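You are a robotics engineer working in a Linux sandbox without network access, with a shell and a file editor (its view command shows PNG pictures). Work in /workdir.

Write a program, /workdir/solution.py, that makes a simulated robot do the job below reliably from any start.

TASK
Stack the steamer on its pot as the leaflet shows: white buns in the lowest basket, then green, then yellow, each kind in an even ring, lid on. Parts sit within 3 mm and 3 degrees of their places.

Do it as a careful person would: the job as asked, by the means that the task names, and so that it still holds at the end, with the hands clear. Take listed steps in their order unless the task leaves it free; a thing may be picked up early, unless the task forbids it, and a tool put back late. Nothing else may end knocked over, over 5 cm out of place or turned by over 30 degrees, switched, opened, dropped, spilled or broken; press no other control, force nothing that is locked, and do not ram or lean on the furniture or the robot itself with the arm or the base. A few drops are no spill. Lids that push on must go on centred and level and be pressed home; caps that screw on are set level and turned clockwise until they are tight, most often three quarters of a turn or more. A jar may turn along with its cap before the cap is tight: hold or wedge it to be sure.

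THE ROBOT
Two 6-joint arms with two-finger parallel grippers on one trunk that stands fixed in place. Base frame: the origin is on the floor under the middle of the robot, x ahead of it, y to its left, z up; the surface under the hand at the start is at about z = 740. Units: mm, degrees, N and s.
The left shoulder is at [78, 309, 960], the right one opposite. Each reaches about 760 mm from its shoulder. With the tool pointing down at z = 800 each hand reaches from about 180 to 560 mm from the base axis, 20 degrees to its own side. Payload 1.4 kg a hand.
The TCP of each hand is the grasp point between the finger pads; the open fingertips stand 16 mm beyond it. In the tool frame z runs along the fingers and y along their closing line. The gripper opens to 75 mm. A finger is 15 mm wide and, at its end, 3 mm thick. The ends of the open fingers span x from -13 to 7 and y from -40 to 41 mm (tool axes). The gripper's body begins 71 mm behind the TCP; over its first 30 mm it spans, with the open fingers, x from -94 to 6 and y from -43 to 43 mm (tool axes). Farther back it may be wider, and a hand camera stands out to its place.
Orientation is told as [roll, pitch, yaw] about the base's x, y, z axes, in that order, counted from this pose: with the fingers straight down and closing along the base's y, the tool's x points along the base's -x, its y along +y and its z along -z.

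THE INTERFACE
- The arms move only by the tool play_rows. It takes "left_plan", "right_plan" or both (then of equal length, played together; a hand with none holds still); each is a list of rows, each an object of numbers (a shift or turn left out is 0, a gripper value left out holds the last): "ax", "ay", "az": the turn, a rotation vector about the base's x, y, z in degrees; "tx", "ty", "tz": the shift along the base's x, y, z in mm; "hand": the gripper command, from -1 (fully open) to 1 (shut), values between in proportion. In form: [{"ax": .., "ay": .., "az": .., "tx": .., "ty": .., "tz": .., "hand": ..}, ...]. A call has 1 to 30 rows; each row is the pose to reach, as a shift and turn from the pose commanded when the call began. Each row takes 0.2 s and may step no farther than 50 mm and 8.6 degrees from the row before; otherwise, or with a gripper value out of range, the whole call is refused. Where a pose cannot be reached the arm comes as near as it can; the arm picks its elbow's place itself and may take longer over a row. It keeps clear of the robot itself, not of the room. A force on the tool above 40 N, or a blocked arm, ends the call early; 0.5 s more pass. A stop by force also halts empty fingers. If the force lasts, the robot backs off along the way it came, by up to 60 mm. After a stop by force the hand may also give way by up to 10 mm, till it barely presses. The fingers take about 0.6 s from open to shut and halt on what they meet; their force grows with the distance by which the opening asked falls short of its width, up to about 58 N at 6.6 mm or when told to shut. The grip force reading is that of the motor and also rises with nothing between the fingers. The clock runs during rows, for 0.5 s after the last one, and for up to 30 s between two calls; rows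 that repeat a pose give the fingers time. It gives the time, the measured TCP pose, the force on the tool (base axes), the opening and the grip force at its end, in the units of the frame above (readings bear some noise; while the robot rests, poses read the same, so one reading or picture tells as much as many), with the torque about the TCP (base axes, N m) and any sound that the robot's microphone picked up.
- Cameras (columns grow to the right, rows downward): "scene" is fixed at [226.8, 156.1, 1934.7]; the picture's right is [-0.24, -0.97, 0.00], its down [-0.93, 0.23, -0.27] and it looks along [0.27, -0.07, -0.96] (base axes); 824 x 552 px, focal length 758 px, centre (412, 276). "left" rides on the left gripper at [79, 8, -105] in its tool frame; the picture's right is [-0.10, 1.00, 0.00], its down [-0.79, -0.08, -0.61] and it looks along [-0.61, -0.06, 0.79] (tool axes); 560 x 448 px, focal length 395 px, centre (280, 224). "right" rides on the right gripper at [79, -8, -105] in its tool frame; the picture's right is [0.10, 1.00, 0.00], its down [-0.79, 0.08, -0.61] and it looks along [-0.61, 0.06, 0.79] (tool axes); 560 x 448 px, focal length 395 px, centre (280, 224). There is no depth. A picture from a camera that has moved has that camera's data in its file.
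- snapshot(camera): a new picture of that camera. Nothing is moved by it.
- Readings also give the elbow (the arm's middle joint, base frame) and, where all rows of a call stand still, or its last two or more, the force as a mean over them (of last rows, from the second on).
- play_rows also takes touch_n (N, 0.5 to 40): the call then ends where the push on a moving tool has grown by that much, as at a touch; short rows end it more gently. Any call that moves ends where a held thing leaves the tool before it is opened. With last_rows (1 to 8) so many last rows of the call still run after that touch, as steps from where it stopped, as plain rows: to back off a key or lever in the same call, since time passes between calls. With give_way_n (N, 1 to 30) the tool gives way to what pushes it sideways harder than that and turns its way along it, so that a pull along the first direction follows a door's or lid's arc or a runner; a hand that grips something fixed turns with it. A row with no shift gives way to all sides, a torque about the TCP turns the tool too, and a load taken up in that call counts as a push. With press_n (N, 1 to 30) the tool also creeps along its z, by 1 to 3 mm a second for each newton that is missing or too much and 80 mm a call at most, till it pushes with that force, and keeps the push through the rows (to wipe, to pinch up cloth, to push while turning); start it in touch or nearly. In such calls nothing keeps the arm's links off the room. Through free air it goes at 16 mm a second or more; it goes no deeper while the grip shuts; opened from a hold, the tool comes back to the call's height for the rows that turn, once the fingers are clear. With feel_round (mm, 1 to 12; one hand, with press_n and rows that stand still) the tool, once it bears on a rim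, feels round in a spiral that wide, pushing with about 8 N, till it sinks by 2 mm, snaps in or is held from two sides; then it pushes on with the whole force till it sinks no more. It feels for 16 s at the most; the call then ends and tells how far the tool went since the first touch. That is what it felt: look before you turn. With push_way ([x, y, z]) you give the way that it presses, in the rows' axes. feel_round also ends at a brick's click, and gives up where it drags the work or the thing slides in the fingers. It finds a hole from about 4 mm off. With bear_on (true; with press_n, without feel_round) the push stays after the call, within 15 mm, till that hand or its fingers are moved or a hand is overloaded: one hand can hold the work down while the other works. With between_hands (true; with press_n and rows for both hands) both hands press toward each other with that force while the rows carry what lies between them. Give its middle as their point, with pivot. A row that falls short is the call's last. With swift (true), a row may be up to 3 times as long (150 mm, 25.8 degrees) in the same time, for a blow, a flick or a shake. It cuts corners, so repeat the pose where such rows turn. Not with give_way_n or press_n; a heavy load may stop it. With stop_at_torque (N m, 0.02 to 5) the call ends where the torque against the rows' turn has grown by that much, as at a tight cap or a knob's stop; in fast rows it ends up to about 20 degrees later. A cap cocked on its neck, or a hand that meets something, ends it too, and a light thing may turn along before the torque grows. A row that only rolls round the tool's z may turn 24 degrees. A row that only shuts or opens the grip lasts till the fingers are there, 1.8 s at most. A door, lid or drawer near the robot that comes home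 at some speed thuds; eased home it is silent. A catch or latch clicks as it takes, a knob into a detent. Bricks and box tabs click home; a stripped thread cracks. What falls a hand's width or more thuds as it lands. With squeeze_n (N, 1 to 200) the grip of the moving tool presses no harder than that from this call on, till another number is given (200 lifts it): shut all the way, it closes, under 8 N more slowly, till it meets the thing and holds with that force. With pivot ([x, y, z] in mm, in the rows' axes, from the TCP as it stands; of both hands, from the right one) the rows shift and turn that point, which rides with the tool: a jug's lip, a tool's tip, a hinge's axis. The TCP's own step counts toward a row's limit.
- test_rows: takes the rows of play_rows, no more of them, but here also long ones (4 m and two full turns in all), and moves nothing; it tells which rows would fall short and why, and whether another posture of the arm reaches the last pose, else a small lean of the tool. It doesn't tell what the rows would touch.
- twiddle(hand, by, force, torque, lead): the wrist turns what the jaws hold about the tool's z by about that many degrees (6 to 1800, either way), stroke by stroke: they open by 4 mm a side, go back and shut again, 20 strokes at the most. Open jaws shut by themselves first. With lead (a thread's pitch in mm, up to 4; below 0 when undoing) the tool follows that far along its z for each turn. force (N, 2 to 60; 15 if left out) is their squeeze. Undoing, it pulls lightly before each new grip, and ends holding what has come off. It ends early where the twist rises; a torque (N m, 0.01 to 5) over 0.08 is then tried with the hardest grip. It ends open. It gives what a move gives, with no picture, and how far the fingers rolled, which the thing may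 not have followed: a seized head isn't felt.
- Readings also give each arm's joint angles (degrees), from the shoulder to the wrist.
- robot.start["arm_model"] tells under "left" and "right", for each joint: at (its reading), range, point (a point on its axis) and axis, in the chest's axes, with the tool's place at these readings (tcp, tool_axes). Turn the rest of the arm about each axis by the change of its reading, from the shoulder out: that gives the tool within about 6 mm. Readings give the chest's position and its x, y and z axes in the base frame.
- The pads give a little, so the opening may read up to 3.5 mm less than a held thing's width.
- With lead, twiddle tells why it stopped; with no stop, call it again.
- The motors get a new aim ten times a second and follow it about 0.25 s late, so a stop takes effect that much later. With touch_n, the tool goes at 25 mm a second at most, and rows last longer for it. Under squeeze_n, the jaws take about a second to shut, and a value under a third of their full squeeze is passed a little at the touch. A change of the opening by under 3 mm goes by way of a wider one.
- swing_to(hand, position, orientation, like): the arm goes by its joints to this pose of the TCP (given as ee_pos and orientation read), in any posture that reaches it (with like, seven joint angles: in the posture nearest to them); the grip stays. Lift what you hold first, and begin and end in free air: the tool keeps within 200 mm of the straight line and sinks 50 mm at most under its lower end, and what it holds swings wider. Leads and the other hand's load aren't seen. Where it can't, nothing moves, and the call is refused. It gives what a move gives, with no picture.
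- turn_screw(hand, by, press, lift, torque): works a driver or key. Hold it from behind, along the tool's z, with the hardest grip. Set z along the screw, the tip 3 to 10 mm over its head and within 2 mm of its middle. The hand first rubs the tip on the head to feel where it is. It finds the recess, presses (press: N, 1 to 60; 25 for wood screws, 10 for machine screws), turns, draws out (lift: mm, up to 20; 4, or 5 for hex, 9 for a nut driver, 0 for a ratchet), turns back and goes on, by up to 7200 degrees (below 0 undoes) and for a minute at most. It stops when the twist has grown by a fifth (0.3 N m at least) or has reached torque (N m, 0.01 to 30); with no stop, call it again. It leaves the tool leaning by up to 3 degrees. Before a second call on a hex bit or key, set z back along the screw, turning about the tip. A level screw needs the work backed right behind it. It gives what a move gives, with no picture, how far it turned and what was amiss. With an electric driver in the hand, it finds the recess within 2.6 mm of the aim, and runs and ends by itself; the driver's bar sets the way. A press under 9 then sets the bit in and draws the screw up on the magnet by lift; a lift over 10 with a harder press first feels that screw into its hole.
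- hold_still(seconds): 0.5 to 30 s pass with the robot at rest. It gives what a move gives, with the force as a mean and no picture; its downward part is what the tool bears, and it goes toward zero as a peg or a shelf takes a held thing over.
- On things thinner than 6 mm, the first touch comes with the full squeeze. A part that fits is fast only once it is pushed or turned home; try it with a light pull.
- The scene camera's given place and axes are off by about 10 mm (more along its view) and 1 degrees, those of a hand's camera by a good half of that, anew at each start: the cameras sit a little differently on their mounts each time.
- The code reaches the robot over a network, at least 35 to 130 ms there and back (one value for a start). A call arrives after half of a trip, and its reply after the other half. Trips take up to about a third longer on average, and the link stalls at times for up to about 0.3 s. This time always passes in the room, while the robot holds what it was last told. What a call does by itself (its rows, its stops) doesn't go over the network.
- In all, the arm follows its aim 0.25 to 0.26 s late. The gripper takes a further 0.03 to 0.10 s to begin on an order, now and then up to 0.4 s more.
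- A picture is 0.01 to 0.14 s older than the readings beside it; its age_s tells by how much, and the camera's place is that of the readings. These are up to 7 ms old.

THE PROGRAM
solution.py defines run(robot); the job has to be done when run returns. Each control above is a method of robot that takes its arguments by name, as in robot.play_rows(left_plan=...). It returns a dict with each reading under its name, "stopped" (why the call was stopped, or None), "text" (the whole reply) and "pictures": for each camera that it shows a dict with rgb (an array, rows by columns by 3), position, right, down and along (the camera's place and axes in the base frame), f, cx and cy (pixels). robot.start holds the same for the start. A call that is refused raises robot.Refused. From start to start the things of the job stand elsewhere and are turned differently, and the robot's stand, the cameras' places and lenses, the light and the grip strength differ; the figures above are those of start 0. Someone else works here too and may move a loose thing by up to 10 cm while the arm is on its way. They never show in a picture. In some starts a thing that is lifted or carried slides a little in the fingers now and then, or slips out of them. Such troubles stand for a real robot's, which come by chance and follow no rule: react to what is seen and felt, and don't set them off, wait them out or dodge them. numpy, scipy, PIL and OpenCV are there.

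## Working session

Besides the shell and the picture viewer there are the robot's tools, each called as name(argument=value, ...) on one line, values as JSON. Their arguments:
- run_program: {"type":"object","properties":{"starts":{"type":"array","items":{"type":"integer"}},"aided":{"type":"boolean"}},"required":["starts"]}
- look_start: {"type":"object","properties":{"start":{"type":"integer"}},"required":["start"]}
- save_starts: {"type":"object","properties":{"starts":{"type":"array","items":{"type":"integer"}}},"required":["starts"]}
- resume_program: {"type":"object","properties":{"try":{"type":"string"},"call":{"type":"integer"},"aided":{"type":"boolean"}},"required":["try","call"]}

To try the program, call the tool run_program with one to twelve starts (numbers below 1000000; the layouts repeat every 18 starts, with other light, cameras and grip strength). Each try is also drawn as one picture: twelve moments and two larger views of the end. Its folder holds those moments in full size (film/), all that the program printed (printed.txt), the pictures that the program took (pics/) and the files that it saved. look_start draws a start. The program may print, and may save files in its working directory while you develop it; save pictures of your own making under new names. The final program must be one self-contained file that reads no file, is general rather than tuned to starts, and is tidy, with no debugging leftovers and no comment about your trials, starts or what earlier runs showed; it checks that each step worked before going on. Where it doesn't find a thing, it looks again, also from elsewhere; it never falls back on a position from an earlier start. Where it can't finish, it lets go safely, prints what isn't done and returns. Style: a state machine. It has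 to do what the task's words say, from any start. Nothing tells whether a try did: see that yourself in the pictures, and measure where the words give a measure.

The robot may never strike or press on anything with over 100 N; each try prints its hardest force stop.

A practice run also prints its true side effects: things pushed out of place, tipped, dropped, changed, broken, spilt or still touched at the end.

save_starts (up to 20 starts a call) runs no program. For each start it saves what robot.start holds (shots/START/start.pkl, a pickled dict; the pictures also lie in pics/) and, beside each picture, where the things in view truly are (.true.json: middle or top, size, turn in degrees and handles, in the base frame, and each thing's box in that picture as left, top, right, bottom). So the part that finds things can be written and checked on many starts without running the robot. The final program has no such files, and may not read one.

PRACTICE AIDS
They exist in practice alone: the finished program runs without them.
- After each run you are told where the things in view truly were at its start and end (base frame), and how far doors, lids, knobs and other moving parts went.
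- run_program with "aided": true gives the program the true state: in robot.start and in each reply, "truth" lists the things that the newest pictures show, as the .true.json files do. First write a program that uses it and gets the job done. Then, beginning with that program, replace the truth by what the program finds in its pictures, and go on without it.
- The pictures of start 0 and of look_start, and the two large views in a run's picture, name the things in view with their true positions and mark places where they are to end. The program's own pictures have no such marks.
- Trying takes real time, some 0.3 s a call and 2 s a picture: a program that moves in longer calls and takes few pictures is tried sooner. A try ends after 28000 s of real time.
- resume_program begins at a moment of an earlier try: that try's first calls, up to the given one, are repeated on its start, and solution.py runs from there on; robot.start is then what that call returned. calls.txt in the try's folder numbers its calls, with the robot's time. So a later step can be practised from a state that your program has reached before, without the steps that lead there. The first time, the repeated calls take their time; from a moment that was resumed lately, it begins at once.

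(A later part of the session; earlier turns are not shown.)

```bash
cd /workdir; cat dev/src/f_world.py
```

```text
# ---------------------------------------------------------------- the things on the table

class Thing:
    """A part whose middle (for the round parts, that of the top edge) and heading the belief tracks.

    A bun is doubted while it may be a false find or may lie tipped.
    """

    def __init__(self, belief, kind, middle):
        self.belief, self.kind, self.axis = belief, kind, UP
        self.failed_grips, self.plain_headings, self.sightings, self.doubted = [], 0, 0, False
        self.indices = belief.add(np.r_[middle, 0], [100, 100, 30, 500])

    @property
    def middle(self):
        return self.belief.mean[self.indices[:3]]

    @property
    def yaw(self):
        return self.belief.mean[self.indices[3]]

    @property
    def tipped(self):
        return self.kind in OUTLINES and self.axis[2] < 1

    def apart(self, point):
        return np.linalg.norm((self.middle - point)[..., :2], axis=-1)

    def suppose(self, middle, yaw):
        """Takes in where a hand has just left it."""
        self.belief.correct(self.indices, lambda values: values - np.r_[middle, yaw], np.diag([4, 4, 3, 6.0]) ** 2)

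    def stands_at(self, z, spread):
        """Takes in the height of the surface under it; returns whether that agrees with the pictures."""
        middle = z + height_of_middle(self.kind, self.axis)
        return self.belief.correct(self.indices[2:3], lambda values: values - middle, np.eye(1) * spread ** 2, 12) < 12


class Sighting:
    """A fit in its camera's own frame, so that it stays true while the belief changes."""

    def __init__(self, hand, view, kind, fit, yaw=None):
        self.hand, self.angles, self.kind = hand, hand.angles, kind
        self.place, self.axis = (fit.origin - view.position) @ view.axes, fit.axis @ view.axes
        self.heading = None if yaw is None else heading(yaw) @ view.axes
        self.plain = self.place[2] < 330 and unit(view.position - fit.origin)[2] > 0.65
        self.telling = kind in OUTLINES or fit.seen > (0.45 if self.plain else 0.7)
        size = 3 if kind in OUTLINES else 6
        frame = np.kron(np.eye(size // 3), view.axes)
        known = fit.information[:size, :size] + np.diag([1e-3, 1e-3, 1e-3, 1, 1, 1][:size])
        self.noise = frame.T @ np.linalg.inv(known) @ frame + np.diag(([0.04] * 3 + [3e-6] * 3)[:size])
        self.noise[:3, :3] += np.outer(self.place, self.place) * (0.008 if kind in OUTLINES else 0.002) ** 2

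    @property
    def middle(self):
        position, axes = self.hand.camera(self.angles)
        return position + axes @ self.place

    @property
    def upward(self):
        return self.hand.camera(self.angles)[1] @ self.axis

    def correct(self, thing, gate=25.0):
        """Corrects the belief by this sighting of a thing, unless the two disagree."""
        level = len(self.noise) == 6 and thing.axis[2] == 1
        size = 6 if level else 3

        def misfit(values):
            position, axes = self.hand.camera(self.angles, values[:, :-4])
            shift = np.einsum("ni,nij->nj", values[:, -4:-1] - position, axes) - self.place
            return np.c_[shift, np.cross(self.axis, axes[:, 2])] if level else shift

        def misturn(values):
            way = self.hand.camera(self.angles, values[:, :-4])[1] @ self.heading
            turned = np.degrees(np.arctan2(way[:, 1], way[:, 0])) - values[:, -1]
            return (wrap(turned[0], 180) + wrap(turned - turned[0], 180))[:, None]

        indices = np.r_[self.hand.model.indices, thing.indices]
        surprise = thing.belief.correct(indices, misfit, self.noise[:size, :size], gate)
        if surprise > gate:
            dbg('   surprise', thing.kind, np.round(thing.middle, 1), np.round(self.middle - thing.middle, 1), round(surprise), np.round(self.upward, 3))  #DBG
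            return False
        thing.sightings += 1
        if self.heading is not None:
            noise = np.eye(1) * (0.3 if self.plain else 4.0) ** 2
            thing.plain_headings += self.plain
            if thing.belief.correct(indices, misturn, noise, 20) > 20:
                dbg('   turned', thing.kind, thing.yaw, misturn(thing.belief.mean[indices][None]))  #DBG
                thing.belief.loosen(thing.indices[3:], 20.0)
                thing.belief.correct(indices, misturn, noise)
        return True


def outside(beyond, above):
    """Distance from a solid, given how far beside it and how far above it a point is."""
    return np.hypot(np.maximum(beyond, 0), np.maximum(above, 0)) + np.minimum(np.maximum(beyond, above), 0)


class World:
    """What is known of the table: trays, loose things, and the top part of the stack."""

    CELL = 4.0
    CELLS = np.stack(np.broadcast_arrays(np.arange(100, 900, CELL)[None], np.arange(-720, 860, CELL)[:, None],
                                         TABLE_Z + TRAY_HEIGHT / 2), -1)

    def __init__(self):
        self.belief = Belief()
        self.things, self.trays = [], []
        self.top, self.layers = None, 0
        # The pot's (x, y, heading) in the frame of the stack's top part.
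        self.pot_in_top = np.zeros(3)
        self.table, self.blocked = np.zeros(self.CELLS.shape[:2]), []

    def of_kind(self, kind):
        return [thing for thing in self.things if thing.kind == kind and thing is not self.top]

    def add(self, kind, middle):
        self.things.append(Thing(self.belief, kind, middle))
        return self.things[-1]

    def forget(self, *things):
        self.things = [thing for thing in self.things if thing not in things]

    def in_stack(self, point):
        return self.top is not None and self.top.apart(point) < BASKET_RIM[0]

    def on_top(self):
        """The things that lie in or on the top part of the stack."""
        return [thing for thing in self.things if thing is not self.top and self.in_stack(thing.middle)]

    def uncovered(self):
        """All things but the top of the stack while a basket or the lid lies on it."""
        covered = any(thing.kind in RIMS for thing in self.on_top())
        return [thing for thing in self.things if not (covered and thing is self.top)]

    def shortfall(self, kind):
        """How many parts of a kind that are not covered yet have no known place."""
        counts = {bun: count for bun, count, _ in LAYERS[max(self.layers - 1, 0):]}
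        counts.update(pot=self.top is None, basket=len(LAYERS) - self.layers, lid=self.layers <= len(LAYERS))
        return max(counts.get(kind, 0), 0) - len(self.of_kind(kind))

    def missing(self):
        return [kind for kind in MIDDLES if self.shortfall(kind) > 0]

    def pile_on(self, thing, pot):
        """Makes a part, in whose frame the pot is given, the top of the stack and forgets what it covers."""
        self.forget(self.top, *(other for other in self.on_top() if other is not thing))
        self.top, self.layers, self.pot_in_top = thing, self.layers + 1, pot

    # -- surfaces

    def map_surfaces(self, views):
        """Finds the trays and the bare table in several views."""
        tray, table, weight = np.zeros((3,) + self.table.shape)
        for view in views:
            light, red, yellow = np.moveaxis(view.sample(view.colours, view.project(self.CELLS)), -1, 0)
            sure = view.sees(self.CELLS) * (np.linalg.norm(self.CELLS - view.position, axis=-1) / 400) ** -4
            tray += sure * ((red < -0.09) & (abs(yellow) < 0.2))
            table += sure * ((abs(red) < 0.07) & (abs(yellow) < 0.12) & (light > -0.7))
            weight += sure
        self.table = table / (weight + 0.02)
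        votes = ((tray - table) / (weight + 0.02)).astype(np.float32)
        side, pivot = int(TRAY_SIDE / self.CELL), (votes.shape[1] / 2, votes.shape[0] / 2)
        self.trays = []
        while len(self.trays) < 2:
            options = []
            for yaw in np.arange(-45, 45, 1.0):
                back = cv2.getRotationMatrix2D(pivot, -yaw, 1.0)
                back[:, 2] -= back[:, :2] @ [100, 0]
                turned = cv2.warpAffine(votes, back, (votes.shape[1] + 200, votes.shape[0]),
                                        flags=cv2.INTER_LINEAR | cv2.WARP_INVERSE_MAP)
                _, best, _, at = cv2.minMaxLoc(cv2.blur(turned, (side, side)))
                options.append((best, yaw, back @ np.r_[at, 1]))
            best, yaw, at = max(options, key=lambda option: option[0])
            if best < 0.08:
                break
            self.trays.append((self.CELLS[0, 0] + np.r_[at * self.CELL, 0], about(2, yaw)))
            votes[self.beyond_tray(self.CELLS, self.trays[-1]) < 15] = -1

    @staticmethod
    def beyond_tray(points, tray):
        return abs((points - tray[0]) @ tray[1][:, :2]).max(-1) - TRAY_SIDE / 2

    def surface(self, point):
        """The height of what a thing stands on at a place, and how sure that is."""
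        if self.in_stack(point):
            return self.top.middle[2] - BASKET_DEPTH, 0.6
        beyond = min((self.beyond_tray(point, tray) for tray in self.trays), default=0.0)
        if abs(beyond) < 8:
            return TABLE_Z + TRAY_FLOOR / 2, 2.5
        return TABLE_Z + TRAY_FLOOR * (beyond < 0), 0.5

    def bare(self, point, radius):
        """Whether a part of some radius can stand at a place on the table or on a tray."""
        beyond = min((self.beyond_tray(point, tray) for tray in self.trays), default=np.inf)
        table = self.table[np.linalg.norm((self.CELLS - point)[..., :2], axis=-1) < radius + 23].mean()
        return (all(np.hypot(*(point - other)[:2]) > radius + 40 for other in self.blocked)
                and ((beyond < -radius - 25 and table < 0.25) or (beyond > radius + 20 and table > 0.8)))

    def by_leaflet(self, points):
        """How deep points lie in the room where the leaflet may stand, which leans back behind the pot."""
        pots = [self.top] if self.top else self.of_kind("pot")
        x, y, z = np.moveaxis(points - np.r_[pots[0].middle[:2] if pots else (500, 130), TABLE_Z], -1, 0)
        return np.maximum(x - 150 - 0.3 * z, 0) * (abs(y) < 360) * (z < 330)

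    def solids(self, without, berth):
        """Upright rings and discs as (centre, inner radius, outer radius, top, rounding).

        Baskets are hollow where no berth is asked for, which is kept from the stack.
        """
        for thing in self.things:
            middle = thing.middle
            if thing is without:
                continue
            if thing.kind == "yellow" or thing.tipped:
                yield middle, -99, 11, middle[2] + 11, 5
            elif thing.kind in OUTLINES:
                yield middle, -99, 0, middle[2] - 2.5, 16.8
            elif thing.kind == "basket":
                inner = BASKET_RIM[0] if berth is None else -99
                yield middle, inner, BASKET_RIM[1], middle[2], berth if berth and thing is self.top else 0
            elif thing.kind == "lid":
                yield middle, -99, BASKET_RIM[1], middle[2] + 4, 0
                yield middle, -99, 24, middle[2] + LID_HEIGHT - LID_EDGE, 0
            if thing.kind == "pot" or thing is self.top:
                yield middle, *POT_RIM, TABLE_Z + POT_HEIGHT, (berth or 0) / 2
                for handle in middle + 92 * heading(thing.yaw + np.array([-12, 12, 168, 192])):
                    yield handle, -99, 18, TABLE_Z + POT_HEIGHT - POT_HANDLE_DROP, 5 + (berth or 0) / 2

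    def clearance(self, points, radii, arms, without=None, rise=0.0, berth=0.0):
        """The least distance of each set of balls, which may yet rise, from the things.

        Flat surfaces count as twice as far.
        """
        trunk = outside(points[..., 0] - TRUNK_FRONT, abs(points[..., 1]) - TRUNK_SIDE) - radii
        plate = outside(outside(points[..., 0] - PLATE_FRONT, abs(points[..., 1]) - PLATE_SIDE),
                        np.maximum(points[..., 2] - PLATE_TOP, PLATE_BOTTOM - rise - points[..., 2])) - radii - 12
        gaps = np.minimum(np.minimum(trunk, plate), 2 * (points[..., 2] - TABLE_Z - radii))
        low, high = (bound(points.reshape(-1, 3), axis=0) for bound in (np.min, np.max))
        for tray in self.trays:
            beyond = self.beyond_tray(points, tray)
            floor = 2 * (outside(beyond, points[..., 2] - TABLE_Z - TRAY_FLOOR) - radii)
            rim = outside(abs(beyond + 4) - 5, points[..., 2] - TABLE_Z - TRAY_HEIGHT) - radii
            gaps = np.minimum(gaps, np.minimum(floor, rim))
        for centre, inner, outer, top, rounding in [*arms, *self.solids(without, berth)]:
            if np.all(abs(np.clip(centre, low, high) - centre)[:2] < outer + 60) and low[2] < top + 80:
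                radius = np.hypot(points[..., 0] - centre[0], points[..., 1] - centre[1])
                beyond = np.maximum(inner - radius, radius - outer)
                gaps = np.minimum(gaps, outside(beyond, points[..., 2] - top) - rounding - radii)
        return gaps.min(-1)

    # -- seeing

    def hidden(self, eyes, points):
        """Whether the robot's plate or the stack stands between eyes and points beside it."""
        line = points + np.multiply.outer(np.linspace(0, 1, 30), eyes - points)
        x, y, z = np.moveaxis(line, -1, 0)
        blocked = (x < PLATE_FRONT + 8) & (abs(y) < PLATE_SIDE) & (z > PLATE_BOTTOM - 8) & (z < PLATE_TOP + 8)
        if self.top:
            blocked |= ((self.top.apart(line) < POT_RIM[1] + 10) & (z < self.top.middle[2])
                        & (self.top.apart(points) > POT_RIM[1] + 10))
        return blocked.any(0)

    def shows(self, view, points):
        """Whether a view would show buns at these points well."""
        whole = view.sees(points[:, None] + rim_points(25, 0, 6)).all(1)
        return whole & (np.linalg.norm(points - view.position, axis=1) < 450) & ~self.hidden(view.position, points)

    def see(self, hand, view, wide=False, lost=()):
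        """Updates the belief from a view; returns the things that it shows. Buns of lost kinds may lie tipped."""
        sightings = []
        for thing in self.uncovered():
            if thing.kind in RIMS and view.sees(thing.middle + rim_points(BASKET_RIM[1], 0)).mean() > 0.3:
                sightings += self._sight_known(hand, view, thing)
        if wide:
            sightings += self._sight_others(hand, view, sightings)
        seen = self._take_in(sightings, view)
        hand.aim(view)

        def in_the_open(point):
            return (130 < point[0] < 800 and np.linalg.norm(point - view.position) < 650
                    and all(thing.apart(point) > 70 for thing in self.things if thing.kind in RIMS))

        seen += self._take_in([Sighting(hand, view, kind, fit) for kind in OUTLINES for fit in find_buns(
            view, kind, TABLE_Z + TRAY_FLOOR / 2, in_the_open, self.of_kind(kind), kind in lost)], view)
        hand.aim(view)
        return seen

    def see_inside(self, hand, view, kind, lost):
        """Updates the buns of a kind in the top basket; returns those that the view shows."""
        view = view.within(self.top.middle + rim_points(BASKET_RIM[0] + 1, 0, 48))
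        fits = find_buns(view, kind, self.top.middle[2] - BASKET_DEPTH, self.in_stack, self.of_kind(kind),
                         self.shortfall(kind) > 0 or kind in lost, inside=True)
        return self._take_in([Sighting(hand, view, kind, fit) for fit in fits], view)

    def see_pot(self, view, thing, trust):
        """The pot's (x, y, heading) in the frame of a part on the stack, and whether a view showed its handles."""
        top = self.top
        offset = top.middle + about(2, top.yaw) @ np.r_[self.pot_in_top[:2], 0] - thing.middle
        expected = np.r_[offset[:2], top.yaw + self.pot_in_top[2]]
        fit = self._rim(view, thing.kind, thing.middle, UP, 0.5)
        found = fit and pot_under(view, fit, thing.middle[2] - TABLE_Z - POT_HEIGHT, expected)
        dbg('  pot', thing.kind, self.layers, 'expected', expected.round(1), 'found', None if found is None else found.round(1), 'yaw', round(thing.yaw, 1))  #DBG
        x, y, yaw = expected if found is None else expected + trust * (found - expected)
        return np.r_[([x, y, 0] @ about(2, thing.yaw))[:2], wrap(yaw - thing.yaw, 180)], found is not None

    @staticmethod
    def _rim(view, kind, middle, axis, least_seen):
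        for reach in (14.0, 28.0):
            fit = fit_rim(view, RIMS[kind], middle, axis, reach)
            if fit.seen < least_seen or fit.support > 0.72 or np.linalg.norm(middle - view.position) > 280:
                break
        if fit.seen < least_seen or fit.support < 0.72:
            return None
        rings = np.vstack([circle(view, fit, radius)[0] for radius in (np.mean(RIMS[kind]), RIMS[kind][0] - 4)])
        yellow = np.percentile(view.sample(view.colours, view.project(rings))[view.sees(rings), 2], 70)
        return fit if (yellow < 0.11) == (kind == "pot") else None

    def _sight_known(self, hand, view, thing):
        fit = self._rim(view, thing.kind, thing.middle, thing.axis, 0.28)
        if fit is None or abs(fit.origin[2] - thing.middle[2]) > 20:
            return []
        return [Sighting(hand, view, thing.kind, fit, YAW_FINDERS[thing.kind](view, fit))]

    def _sight_others(self, hand, view, known):
        """Searches the whole view for the stack's top, for a part on it, and for baskets and the lid on the table."""
        levels, found = [("pot", TABLE_Z + POT_HEIGHT)], []
        if self.top:
            following = "basket" if self.layers < len(LAYERS) else "lid"
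            levels = [(self.top.kind, self.top.middle[2]), (following, self.top.middle[2] + MIDDLES[following] - FOOT)]
        for kind, z in levels + [(kind, TABLE_Z + TRAY_FLOOR / 2 + MIDDLES[kind]) for kind in ("basket", "lid")]:
            spots = islice(rim_spots(view, RIMS[kind], z, view.on_plane(np.array([280, 150.0]), z), 280), 40)
            for spot in islice((spot for spot in spots if all(
                    np.linalg.norm((spot - other.middle)[:2]) > 100 for other in known + found)), 5):
                fit = self._rim(view, kind, spot, UP, 0.5)
                if fit and abs(fit.origin[2] - z) < 35 and (kind == "lid") == (weave_yaw(view, fit) is not None):
                    found.append(Sighting(hand, view, kind, fit, YAW_FINDERS[kind](view, fit)))
        return found

    def _common_shift(self, sightings):
        """The shift that brings the most sightings onto known things, a short one being favoured."""
        shifts = np.reshape([thing.middle - middle for kind, middle in [(one.kind, one.middle) for one in sightings]
                             for thing in self.things if thing.kind == kind], (-1, 3))
        options = np.vstack([np.zeros(3), shifts])
        votes = np.exp(-np.square(options[:, None] - shifts).sum(-1) / 15 ** 2).sum(1)
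        return options[np.argmax(votes - np.linalg.norm(options, axis=1) / 25)]

    def _take_in(self, sightings, view):
        """Matches sightings with known things, the nearest first; the others are moved or new things."""
        seen, doubtful = [], []

        def nearest(sighting, shift=0.0):
            middle = sighting.middle + shift
            return min(((np.linalg.norm((thing.middle - middle) * [1, 1, 2]), thing) for thing in self.uncovered()
                        if thing.kind == sighting.kind and thing not in seen),
                       key=lambda pair: pair[0], default=(np.inf, None))

        while sightings:
            shift = 0.0 if seen else self._common_shift(sightings)
            sighting = min(sightings, key=lambda one: nearest(one, shift)[0])
            sightings.remove(sighting)
            distance, thing = nearest(sighting, shift)
            if distance < 60 and sighting.correct(thing):
                seen.append(thing)
            elif sighting.telling or distance > 60:
                doubtful.append(sighting)
        for sighting in doubtful:
            distance, thing = nearest(sighting)
            if distance < 110 and self._may_have_moved(thing, sighting, distance, view):
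                dbg('   moved', thing.kind, thing.middle.round(1), sighting.middle.round(1))  #DBG
                self._move(thing, sighting, distance)
                seen.append(thing)
            else:
                thing = self.add(sighting.kind, sighting.middle)
                thing.doubted = thing.kind in OUTLINES
                if self._place(thing, sighting) and all(
                        other is thing or np.linalg.norm(other.middle - thing.middle) > 20
                        for other in self.of_kind(thing.kind)):
                    seen.append(thing)
                else:
                    self.forget(thing)
        return seen

    def _may_have_moved(self, thing, sighting, distance, view):
        if thing.kind in RIMS:
            return thing is not self.top or abs(sighting.middle[2] - thing.middle[2]) < 25
        return distance < 24 or (self.shortfall(thing.kind) <= 0 and view.sees(thing.middle[None]).all()
                                 and self.in_stack(thing.middle) == self.in_stack(sighting.middle))

    def _move(self, thing, sighting, distance):
        """Sets anew a thing that shows that far from its place; a slight miss of the stack may be the arm's."""
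        riders, before, yaw = self.on_top() if thing is self.top else [], thing.middle, thing.yaw
        if thing is self.top:
            self.belief.loosen(thing.indices, [1.5, 1.5, 0, 0.5] if distance < 6 else [30, 30, 0, distance])
            sighting.hand.model.doubt()
        else:
            self.belief.loosen(thing.indices, [30, 30, 5, distance])
        thing.doubted |= thing.kind in OUTLINES and distance > 12
        self._place(thing, sighting)
        for rider in riders:
            self.belief.mean[rider.indices[:3]] = thing.middle + about(2, thing.yaw - yaw) @ (rider.middle - before)
            self.belief.loosen(rider.indices[:2], distance / 3)

    def _place(self, thing, sighting):
        """Sets a new or moved thing by a sighting; returns whether such a thing can be there."""
        least_tilt = 45.0 if thing.kind in OUTLINES else 1.5
        tilted = sighting.upward[2] < np.cos(np.radians(least_tilt)) and self.trays and thing.kind != "pot"
        thing.axis = sighting.upward if tilted and thing is not self.top else UP
        if not sighting.correct(thing):
            return False
        if thing.kind == "pot":
            return thing.stands_at(TABLE_Z, 0.3)
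        if thing.kind in RIMS and (thing.axis[2] < 1 or self.in_stack(thing.middle)):
            return True
        z, spread = self.surface(thing.middle)
        return thing.stands_at(z, spread + 1.5 * thing.doubted)
```

```bash
cd /workdir; cat dev/src/e_hand.py dev/src/g_plan.py
```

```text
# ---------------------------------------------------------------- the hands

class Trouble(Exception):
    """A step did not go as planned."""


def finger_points(width):
    """Points on the outside of both fingers, in the tool's frame."""
    z = np.array([16, 11, 5, -2, -9, -15, -21, -27, -33, -39, -46, -58.0])
    near = np.interp(-z, [-16, 11, 46, 58], [2.6, 7.5, 21.5, 24])
    far = np.interp(-z, [-16, 29, 35, 45], [-8, -47.5, -57.5, -81])
    rows = [np.c_[6 + share * (far - 6), width / 2 + near + share * (1.2 - 0.45 * near), z]
            for share in (0, 0.33, 0.66, 1)]
    half = np.vstack(rows + [np.c_[far, np.full(len(z), width / 2), z][:8]])
    return np.vstack([half, half * [1, -1, 1]])


def rim_points(radius, height, count=24):
    return radius * heading(np.arange(count) * 360.0 / count) + height * UP


def silhouette(kind):
    """Points whose hull is a part, about its middle."""
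    if kind in OUTLINES:
        return np.vstack([rim_points(radius, height - BUN_MIDDLE, 12) for radius, height in OUTLINES[kind][::2]])
    points = np.vstack([rim_points(BASKET_RIM[1], height) for height in (0, FOOT - MIDDLES[kind])]
                       + [rim_points(BASKET_RIM[0], -MIDDLES[kind])])
    return np.vstack([points, rim_points(24, LID_HEIGHT - LID_EDGE, 8)]) if kind == "lid" else points


class Hold:
    """A part in a hand: its middle and the axes that are to be level when it is set down, in the tool's frame.

    A tipped bun may not come quite upright with these; tip is its own axis among them.
    """

    def __init__(self, kind, middle, axes, tip, doubted):
        self.kind, self.middle, self.axes, self.tip, self.doubted = kind, middle, axes, tip, doubted
        self.cov, self.held_up = np.diag([1.1, 0.5, 1.1]) ** 2, False

    def points(self):
        return self.middle + silhouette(self.kind) @ (self.axes @ tilt_to(self.tip)).T

    def measure(self, view):
        """Updates the hold from a view posed in the tool's frame; returns whether the part showed."""
        return self._measure_bun(view) if self.kind in OUTLINES else self._measure_round(view)

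    def _measure_bun(self, view):
        fit = find_held_bun(view, self.kind, self.middle, self.axes @ self.tip)
        dbg('  hold', self.kind, self.middle.round(1), 'fit', fit.origin.round(1), round(fit.support, 2), round(fit.seen, 2))  #DBG
        if fit.support < 0.55 or fit.seen < 0.25:
            return False
        sight, change = fit.origin - view.position, fit.origin - self.middle
        noise = (np.linalg.inv(fit.information[:3, :3] + 1e-3 * np.eye(3)) + np.outer(sight, sight) * 0.025 ** 2
                 + 0.3 * np.eye(3))
        if change @ np.linalg.solve(self.cov + noise, change) > 9:
            self.cov = self.cov + np.diag([25.0, 0.5, 25.0])
        gain = self.cov @ np.linalg.inv(self.cov + noise)
        self.middle, self.cov = self.middle + gain @ change, self.cov - gain @ self.cov + 0.1 * np.eye(3)
        return True

    def _measure_round(self, view):
        fit = find_held(view, self.kind, self.middle, self.axes[:, 2])
        dbg('  hold', self.kind, self.middle.round(1), 'fit', fit.origin.round(1), 'tilt', np.degrees(fit.axis - self.axes[:, 2]).round(1), round(fit.support, 2), round(fit.seen, 2))  #DBG
        if fit.support < 0.66:
            return False
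        level = tilt_to(fit.axis)
        yaw, before = YAW_FINDERS[self.kind](view, fit), bearing(self.axes[:, 0] @ level)
        dbg('  hold yaw', None if yaw is None else round(wrap(yaw - before, 180), 1))  #DBG
        self.middle = fit.origin
        self.axes = level @ about(2, before + (0 if yaw is None else wrap(yaw - before, 180)))
        return True


class Hand:
    """One arm with its gripper and its camera."""

    def __init__(self, robot, name, belief):
        start = robot.start
        self.robot, self.name, self.hold = robot, name, None
        self.greys, self.solids, self.unreached = [], [], []
        self.kinematics = Kinematics(start["arm_model"][name], np.array(start["chest position"]))
        self._note(start)
        self.commanded = self.read
        self.model = ArmModel(self.kinematics, belief, self.angles)
        view = View(start["pictures"][name])
        self.given_mount = (view.position - self.read[0]) @ self.read[1], self.read[1].T @ view.axes
        self.mount, self.mount_support = self.given_mount, 0.0
        self.calibrate(start["pictures"][name])

    def _note(self, reply):
        orientation = Rotation.from_euler("xyz", reply[self.name + "_orientation"], degrees=True)
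        self.read = np.array(reply[self.name + "_ee_pos"]), orientation.as_matrix() @ TOOL_DOWN
        self.width = reply[self.name + "_gripper_width"]

    @property
    def angles(self):
        return self.kinematics.angles(*self.read)[0]

    @property
    def pose(self):
        return self.model.tool(self.angles)

    @property
    def parking(self):
        swing, *rest = PARKING
        return self.posture(np.sign(self.kinematics.base[1]) * swing, *rest)

    def posture(self, swing, radius, z, lean):
        position = self.kinematics.base * [1, 1, 0] + radius * heading(swing) + z * UP
        return self.kinematics.angles(position, tool_axes(swing, lean))[0]

    def make_room_for(self, other):
        """Notes the solids that stand for both arms' bases and for the other arm where it parks."""
        links = other.kinematics.chain(other.parking)[0]
        self.solids = [(hand.kinematics.base, -99, 75, 1030, 0) for hand in (self, other)]
        self.solids += [(links[index], -99, radius, 1400, 0) for index, radius in ((1, 65), (2, 70), (4, 95))]

    def calibrate(self, picture):
        """Learns the table's grey and, from the fingers, how the camera sits."""
        view = View(picture)
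        self.greys.append(view.grey)
        if self.mount_support < 0.9:
            view.position, view.axes = self.given_mount
            position, axes, support = fit_mount(view, self.width)
            if support > max(self.mount_support, 0.5):
                self.mount, self.mount_support = (position, axes), support

    def view(self, calibrating=False):
        """A new picture, with the hand masked out."""
        picture = self.robot.snapshot(camera=self.name)["pictures"][self.name]
        if calibrating:
            self.calibrate(picture)
        view = View(picture, np.median(self.greys, axis=0))
        axes = view.axes @ self.given_mount[1].T
        self.read = view.position - axes @ self.given_mount[0], axes
        self.model.arrive(self.angles)
        view.position, view.axes = self.mount
        view.hide(*hand_hulls(self.width))
        self.aim(view)
        return view

    def camera(self, angles, errors=None):
        position, axes = self.model.tool(angles, errors)
        return position + axes @ self.mount[0], axes @ self.mount[1]

    def aim(self, view):
        view.position, view.axes = self.camera(self.angles)

    def take_hold(self, thing, middle, upright):
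        """Notes how a thing lies in the fingers that have just shut on it, and what is to be upright of it."""
        position, axes = self.pose
        middle = (middle - position) @ axes
        own = axes.T @ tilt_to(upright) @ about(2, thing.yaw)
        middle[1] = {"basket": np.sign(middle[1]) * (BASKET_RIM[1] - 3.2),
                     "lid": (LID_EDGE - LID_BAR) * own[1, 2]}.get(thing.kind, 6 * own[1, 2])
        self.hold = Hold(thing.kind, middle, own, thing.axis @ axes @ own, thing.doubted or thing.tipped)

    def holds(self):
        return self.width > (20 if self.hold.kind in OUTLINES else 1.5)

    def see_hold(self, view):
        """Measures the held part in a view and masks it out; returns whether it showed."""
        view.position, view.axes = self.mount
        shown = self.hold.measure(view)
        view.hide(self.hold.points())
        self.aim(view)
        return shown

    def body(self, angles, widths, hold=None):
        """Balls that cover the hand at these openings, the forearm and a held part, with the robot's solids."""
        balls = [(x, y, -86, 16) for x in (-9, -44, -79) for y in (-34, 0, 34)]
        balls += [(*corner, 3) for corner in product((-94, 6), (-43, 43), (-71, -101))]
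        balls += [(-44, 0, -125, 40), (-44, 0, -166, 48)]
        for position, axes in (self.mount, self.given_mount):
            camera = position + axes @ [0, 2, -13]
            balls += [(*camera, 12.5)] + [(*camera + axes @ corner, 3) for corner in product((-8.5, 8.5), repeat=3)]
        balls += [(*camera + share * ([-44, 0, -140] - camera), 7) for share in (0.16, 0.27, 0.38, 0.49)]
        points = np.vstack([finger_points(width) for width in np.ravel(widths)] + ([hold.points()] if hold else []))
        balls = np.vstack([np.pad(points, ((0, 0), (0, 1))), balls])
        links, axes = self.model.links(angles)
        _, elbow, end, wrist, tcp = np.moveaxis(links, -2, 0)
        motor = 40 * np.cross(unit(wrist - end), heading(angles[..., 0] + 90))
        arm = np.stack([end, end + 0.3 * (elbow - end), end + 0.6 * (elbow - end), wrist + motor,
                        (wrist + end) / 2 + motor], -2)
        points = tcp[..., None, :] + balls[:, :3] @ np.swapaxes(axes, -1, -2)
        return np.concatenate([points, arm], -2), np.r_[balls[:, 3], 52, 45, 45, 46, 46], self.solids

    def play(self, positions, axes, **options):
        """Plays poses as the arm reads them; returns False where the call was cut short."""
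        for first in range(0, len(positions), 30):
            part = slice(first, first + 30)
            shifts = np.c_[positions[part] - self.commanded[0], rotvec_of(axes[part] @ self.commanded[1].T)]
            rows = [dict(zip(("tx", "ty", "tz", "ax", "ay", "az"), row)) for row in shifts.tolist()]
            reply = self.robot.play_rows(**{self.name + "_plan": rows}, **options)
            self._note(reply)
            self.commanded = positions[part][-1], axes[part][-1]
            if reply["stopped"] or "out of reach" in reply["text"]:
                dbg('CUT', self.name, reply["stopped"], [l for l in reply["text"].splitlines() if 'reach' in l], self.lag())  #DBG
                self.commanded = self.read
                return False
            if self.lag() > 25 or "leant on" in reply["text"]:
                dbg('CUT lag', self.lag(), "leant on" in reply["text"])  #DBG
                return False
        return True

    def lag(self):
        return np.linalg.norm(self.commanded[0] - self.read[0])

    def follow(self, path):
        """Moves along a list of joint readings, gently at both ends."""
        points, axes = self.kinematics.chain(path)
        turns = np.linalg.norm(rotvec_of(axes[1:] @ np.swapaxes(axes[:-1], 1, 2)), axis=1)
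        steps = np.max([np.linalg.norm(np.diff(points[:, -1], axis=0), axis=1) / 36, turns / 7.5,
                        abs(np.diff(path[:, 2])) / np.interp(path[1:, 2], (15, 60), (3, 7))], axis=0)
        length = np.r_[0, np.cumsum(steps + 1e-6)]
        speeds = np.ones(int(length[-1]) + 3)
        speeds[[0, 1, -2, -1]] *= 0.4, 0.8, 0.7, 0.3
        marks = np.r_[np.cumsum(speeds) / speeds.sum(), 1] * length[-1]
        points, axes = self.kinematics.chain(np.stack([np.interp(marks, length, joint) for joint in path.T], -1))
        if not self.play(points[:, -1], axes):
            return False
        # In free air the tool trails its command only by the joints' friction.
        lag, twist = self.commanded[0] - self.read[0], rotvec_of(self.commanded[1] @ self.read[1].T)
        self.commanded = self.read[0] + np.clip(lag, -8, 8), turn(np.clip(twist, -2, 2)) @ self.read[1]
        return True

    def back_off(self, path):
        """Goes some way back along a path on which the arm was stopped."""
        reached = np.argmin(abs(path - self.angles).sum(1))
        self.unreached.append(path[-1])
        self.follow(np.vstack([self.kinematics.angles(*self.commanded)[0], path[:reached + 1][::-1][:15]]))

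    def slide(self, position, axes, step=15.0, gain=1.0, rests=0, **options):
        """Moves the tool straight by what separates it from a true pose, as far as the arm reaches."""
        points, goal = self.kinematics.chain(self.model.solve(position, axes)[0])
        shift, twist = gain * (points[-1] - self.read[0]), gain * rotvec_of(goal @ self.read[1].T)

        def poses(shares):
            return self.commanded[0] + shares[:, None] * shift, turn(shares[:, None] * twist) @ self.commanded[1]

        shares = np.linspace(0, 1, 41)
        share = shares[self.kinematics.reaches(*poses(shares))].max(initial=0)
        if share < 1: dbg('  SHORT', share)  #DBG
        count = int(share * max(np.linalg.norm(shift) / step, np.linalg.norm(twist) / 4)) + 1
        shares = share * np.minimum(np.arange(1, count + rests + 1) / count, 1)
        played = share > 0 and self.play(*poses(shares), **options)
        dbg('  slide', np.round(shift, 1), np.round(twist, 1), 'err', np.round(self.pose[0] - position, 1), 'lag', np.round(self.commanded[0] - self.read[0], 1))  #DBG
        return played

    def settle(self, position, axes, across=0.6, up=1.0, tries=6, point=np.zeros(3), rests=0):
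        """Corrects the arm's friction till a point of the tool is in place; returns what is left."""
        for attempt in range(tries):
            free = self.slide(position, axes, gain=0.7 if attempt else 1.0, rests=rests)
            now = self.pose
            error = now[0] + now[1] @ point - position - axes @ point
            if (np.hypot(*error[:2]) < across and abs(error[2]) < up) or self.lag() > 12 or not free:
                break
        return error

    def grip(self, width, **options):
        row = {"hand": float(np.clip(1 - width / 37.5, -1, 1))}
        self._note(self.robot.play_rows(**{self.name + "_plan": [row]}, **options))


# ---------------------------------------------------------------- planning

YAWS = np.arange(0, 360, 6.0)[:, None]
OPEN_TO_TAKE = {"white": 50.0, "green": 50.0, "yellow": 48.0, "basket": 22.0, "lid": 30.0}
OPEN_TO_LEAVE = {"white": 40.0, "green": 40.0, "yellow": 40.0, "basket": 22.0, "lid": 30.0}
GRIPPED = {"white": 33.0, "green": 33.0, "yellow": 31.0, "basket": 6.0, "lid": 8.0}
SQUEEZE = {"white": 10, "green": 10, "yellow": 10, "basket": 40, "lid": 40}


def grips(kind, yaw, least):
    """Ways to hold an upright part, by tool heading and variant: TCP from its middle, tool axes, awkwardness."""
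    if kind == "lid":
        lean, roll = (grid.ravel() for grid in np.meshgrid(np.arange(-15, 31, 5.0), np.arange(-40, 41, 5.0)))
        axes = tool_axes(yaw + np.array([[90.0], [-90.0]]), lean, roll)
        return (LID_BAR - LID_EDGE) * UP - axes @ PADS, axes, 0.03 * abs(lean) + 0.03 * abs(roll)
    if kind == "basket":
        lean, side = (grid.ravel() for grid in np.meshgrid(np.arange(10, 36, 5.0), [1, -1]))
        axes = tool_axes(YAWS, lean)
        depth = 22.0
        pad_middle = depth * (np.tan(np.radians(39.5 - lean)) - np.tan(np.radians(lean))) / 2
        offsets = (np.mean(BASKET_RIM) * side[:, None] * axes[..., 1] - depth * UP - axes @ [-1, 0, 16]
                   - pad_middle[:, None] * heading(YAWS))
        return offsets, axes, 0.06 * abs(lean - 20)
    # Leaning fingers reach past the bun's axis. At the end of the reach, a higher grip keeps the camera off the table.
    stances = [(lean, 0, 4 * ramp(lean, 15, 45)) for lean in np.r_[-35, -30, -23, -16, -10:46:5, 48:56:2.5]]
    strains = [(3, 4)] + (least < 2) * [(6, 4), (9, 4), (3, 1), (6, 1)] + (least < 0) * [(3, -2), (6, -2), (6, -5)]
    stances += [(lean, *strain) for lean in np.arange(53, 62, 2.0) for strain in strains]
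    lean, higher, past, roll = np.array([(*stance, roll) for stance in stances
                                         for roll in ([0] if kind == "yellow" else [0, -7, 7])]).T
    axes = tool_axes(YAWS, lean, roll)
    offsets = (WAISTS[kind] - BUN_MIDDLE + higher[:, None]) * UP - axes @ [0, 0, 10.5] + past[:, None] * heading(YAWS)
    lowest = (axes[..., 2, :] @ finger_points(OPEN_TO_TAKE[kind]).T).min(-1) + offsets[..., 2] + BUN_MIDDLE
    offsets[..., 2] += np.maximum(2.8 - lowest, 0)
    awkward = 0.02 * abs(lean - 10) + 0.1 * np.maximum(-10 - lean, 0) + 0.25 * higher
    return offsets, axes, awkward + (lean > 50) * (4 - past)


def overhang(points, radii, margin):
    """How far each set of balls has to go forward to rise past the robot's plate by a margin."""
    under = (points[..., 2] - radii < PLATE_TOP) & (abs(points[..., 1]) < PLATE_SIDE + margin)
    return (under * (PLATE_FRONT + margin + radii - points[..., 0])).max(-1, initial=0)


def berth_at(world, point):
    """The room that a hand leaves to the stack while it works at a point, or None where it works in the stack."""
    return None if world.in_stack(point) else 10.0


def rate(world, hand, kind, point, positions, axes, widths, without):
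    """Merit and clearance of tool poses for a part at a point, which are reached from straight above."""
    rise = rise_at(world, kind, point)
    angles, ease = hand.model.solve(positions, axes)
    ease = np.minimum(ease, hand.model.solve(positions + rise * UP, axes)[1])
    clear, risk = np.full(ease.shape, -99.0), 0.004 * abs(angles[..., 5])
    reached = ease > 1
    if reached.any():
        body = hand.body(angles[reached], widths)
        clear[reached] = world.clearance(*body, without, rise, berth_at(world, point))
        risk[reached] += 0.05 * world.by_leaflet(body[0]).max(-1) + 0.04 * overhang(*body[:2], 32)
    return -6 * np.exp(-clear / 2.5) - 4 * np.exp(-np.maximum(ease, 0) / 8) - risk, clear


def rise_at(world, kind, point):
    """How far above its place a part is brought before it is lowered."""
    if kind not in OUTLINES:
        return 26.0
    return BASKET_DEPTH + 10 if world.in_stack(point) else 40.0


def opening_at(world, kind, point):
    return OPEN_TO_LEAVE[kind] + 2 if kind in OUTLINES and world.in_stack(point) else OPEN_TO_TAKE[kind]


def plan_grip(world, hand, thing, middle, goal, goal_yaw, least, upright):
    """The best grip on a thing at middle with which it can be set down at goal, a given line of it being upright.

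    It is the TCP from the middle, the tool's axes and that line, or None.
    """
    kind = thing.kind
    offsets, axes, awkward = grips(kind, thing.yaw, least)
    tilt = tilt_to(upright)
    taking, clear = rate(world, hand, kind, middle, middle + offsets @ tilt.T, tilt @ axes,
                         (opening_at(world, kind, middle), GRIPPED[kind]), thing)
    taking[clear < least] = -np.inf
    taking -= world.hidden(middle + offsets @ tilt.T + 40 * UP + tilt @ axes @ hand.mount[0], middle)
    failures = sum(np.einsum("...ij,ij", tilt @ axes, failed) > 2.7 for failed in thing.failed_grips)
    taking -= np.where(failures > 1, np.inf, 5 * failures)
    if kind in OUTLINES:
        askew = abs((tilt @ axes)[..., 1] @ thing.axis)
        taking -= np.where((askew > 0.2) & (upright[2] < 1), np.inf, 9 * askew)
    if np.isinf(taking).all():
        return None
    leaving = []
    for spin in [0] if goal_yaw is None else goal_yaw - thing.yaw + np.array([0, 180]):
        spun = about(2, spin)
        merit, clear = rate(world, hand, kind, goal, goal + offsets @ spun.T + UP, spun @ axes,
                            OPEN_TO_LEAVE[kind], thing)
        leaving.append(np.where(clear < least, -np.inf, merit))
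    total = taking + (leaving[0].max(0) if goal_yaw is None else np.maximum(*leaving)) - awkward
    best = np.unravel_index(np.argmax(total), total.shape)
    return None if np.isinf(total[best]) else (tilt @ offsets[best], tilt @ axes[best], upright)


def plan_set_down(world, hand, goal, goal_yaw):
    """The best heading at which to set the held part down at goal, or None."""
    hold = hand.hold
    yaws = np.arange(0, 360, 3.0) if goal_yaw is None else goal_yaw + np.array([0, 180.0])
    axes = about(2, yaws) @ hold.axes.T
    merit, clear = rate(world, hand, hold.kind, goal, goal + UP - axes @ hold.middle, axes,
                        OPEN_TO_LEAVE[hold.kind], None)
    merit -= 0.002 * np.linalg.norm(rotvec_of(axes @ hand.pose[1].T), axis=1)
    best = np.argmax(merit)
    dbg('  set-down yaw', yaws[best], 'clear', clear[best].round(1), 'tool', tool_text(axes[best]))  #DBG
    return yaws[best] if clear[best] > -2 else None


def viewpoints(world, hand, point, distance, slant, way=np.zeros(3)):
    """Some readings at which a point shows clear of the fingers, from about that distance, slant and way."""
    yaw, lean, roll, away = (grid.ravel() for grid in np.meshgrid(
        np.arange(0, 360, 10.0), np.arange(-22, 41, 7.0), [0, -12, 12.0], distance * np.array([0.9, 1, 1.15])))
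    axes = tool_axes(yaw, lean, roll)
    aside = -0.3 * np.sign(hand.hold.middle[1]) if hand.hold and hand.hold.kind == "basket" else 0.0
    sight = axes @ hand.mount[1] @ unit(np.array([aside, -0.29, 1]))
    angles, ease = hand.model.solve(point - away[:, None] * sight - axes @ hand.mount[0], axes)
    merit = (-abs(np.degrees(np.arccos(-sight[:, 2])) - slant) / 10 - 4 * abs(away / distance - 1)
             - abs(angles - hand.angles).sum(1) / 150 - 9 * world.hidden(point - away[:, None] * sight, point)
             + 3 * sight @ way)
    for unreached in hand.unreached:
        ease[abs(angles - unreached)[:, :3].max(1) < 8] = 0
    order = np.flatnonzero(ease > 5)[np.argsort(-merit[ease > 5])][:500]
    if len(order):
        body = hand.body(angles[order], 75.0, hand.hold)
        off_leaflet = world.by_leaflet(body[0]).max(1) <= np.clip(world.by_leaflet(point) - 50, 0, 50)
        over_table = (abs(body[0][..., 1]) + body[1]).max(1) < max(ROOM_SIDE, abs(point[1]) + 30)
        order = order[(world.clearance(*body) > 20) & off_leaflet & over_table]
    return [angles[order[rank]] for rank in (0, 5, 25, 100) if rank < len(order)]


def peeps(world, hand, view, position, axes, up):
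    """Some readings beside and above a tool pose from which much of the stack's rim shows past the held part."""
    shifts = np.array([far * heading(way) + (up + more) * UP for far in np.arange(0, 201 + up, 15.0)
                       for way in np.arange(0, 360, 20.0) for more in (0, 30, 60)])
    rim = world.top.middle + rim_points(BASKET_RIM[1], 0)
    now = hand.pose
    shown = view.sees(now[0] + (rim - position - shifts[:, None]) @ axes @ now[1].T).mean(1)
    angles, ease = hand.model.solve(position + shifts, np.broadcast_to(axes, (len(shifts), 3, 3)))
    merit = np.minimum(shown, 0.8 if up else 0.55) - np.linalg.norm(shifts, axis=1) / 500
    order = np.flatnonzero((ease > 0.5) & (shown > 0.35))
    order = order[np.argsort(-merit[order])][:60]
    if len(order):
        order = order[world.clearance(*hand.body(angles[order], hand.width, hand.hold)) > 12]
    if len(order): dbg('  peep', shifts[order[0]].round(), shown[order[0]])  #DBG
    return angles[order[::15]]


def column(hand, angles, top, pull, margin):
    """Readings that raise the tool to a height.

    It comes out from under the robot's plate, draws in where the reach ends and leans where a joint does.
    """
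    position, axes = hand.model.tool(angles)
    position = position + [overhang(*hand.body(angles, hand.width, hand.hold)[:2], margin), 0, 0]
    heights = np.linspace(position[2], top, int((top - position[2]) / 25) + 2)[1:]
    inward = unit((hand.kinematics.base - position) * [1, 1, 0])
    stops = position * [1, 1, 0] + heights[:, None, None] * UP + np.arange(0, 300, 8.0)[:, None] * inward
    options = hand.model.solve(stops, axes)[0]
    first = np.argmax(options[..., 2] > 14, axis=1)
    raised = [*options[np.arange(len(heights)), first], options[-1, first[-1]:][:pull // 8 + 1][-1]]
    return [angles, *np.clip(raised, *hand.kinematics.limits.T)]


def route(world, hand, goal):
    """A path of readings up, across and down that keeps clear of the things, or None."""
    start = hand.angles
    lowest = max(hand.model.tool(angles)[0][2] for angles in (start, goal))
    best, best_score = None, -np.inf
    for rise, style in product((0, 25, 55, 90, 130, 180, 240), ((0, 35), (100, 35), (0, 15))):
        up, down = (column(hand, angles, lowest + rise, *style) for angles in (start, goal))
        stops = np.array(up + down[::-1])
        path = np.vstack([np.linspace(a, b, int(abs(b - a).max() / 1.5) + 2)[:-1]
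                          for a, b in zip(stops, stops[1:])] + [goal])
        clear = world.clearance(*hand.body(path, hand.width, hand.hold))
        gone = np.r_[0, np.cumsum(np.linalg.norm(np.diff(hand.model.tool(path)[0], axis=0), axis=1))]
        # Near its ends a path need not be much clearer than they are.
        score, least = ((clear - np.minimum(most, np.minimum(
            clear[0] + gain * gone, clear[-1] + gain * (gone[-1] - gone)) - 2)).min() for most, gain in ((22, 0.25), (8, 0.1)))
        if least > -2 and score > best_score:
            best, best_score = path, score
        if score >= 0:
            break
    if best_score < -4: dbg('  route score', round(best_score, 1))  #DBG
    return best
```

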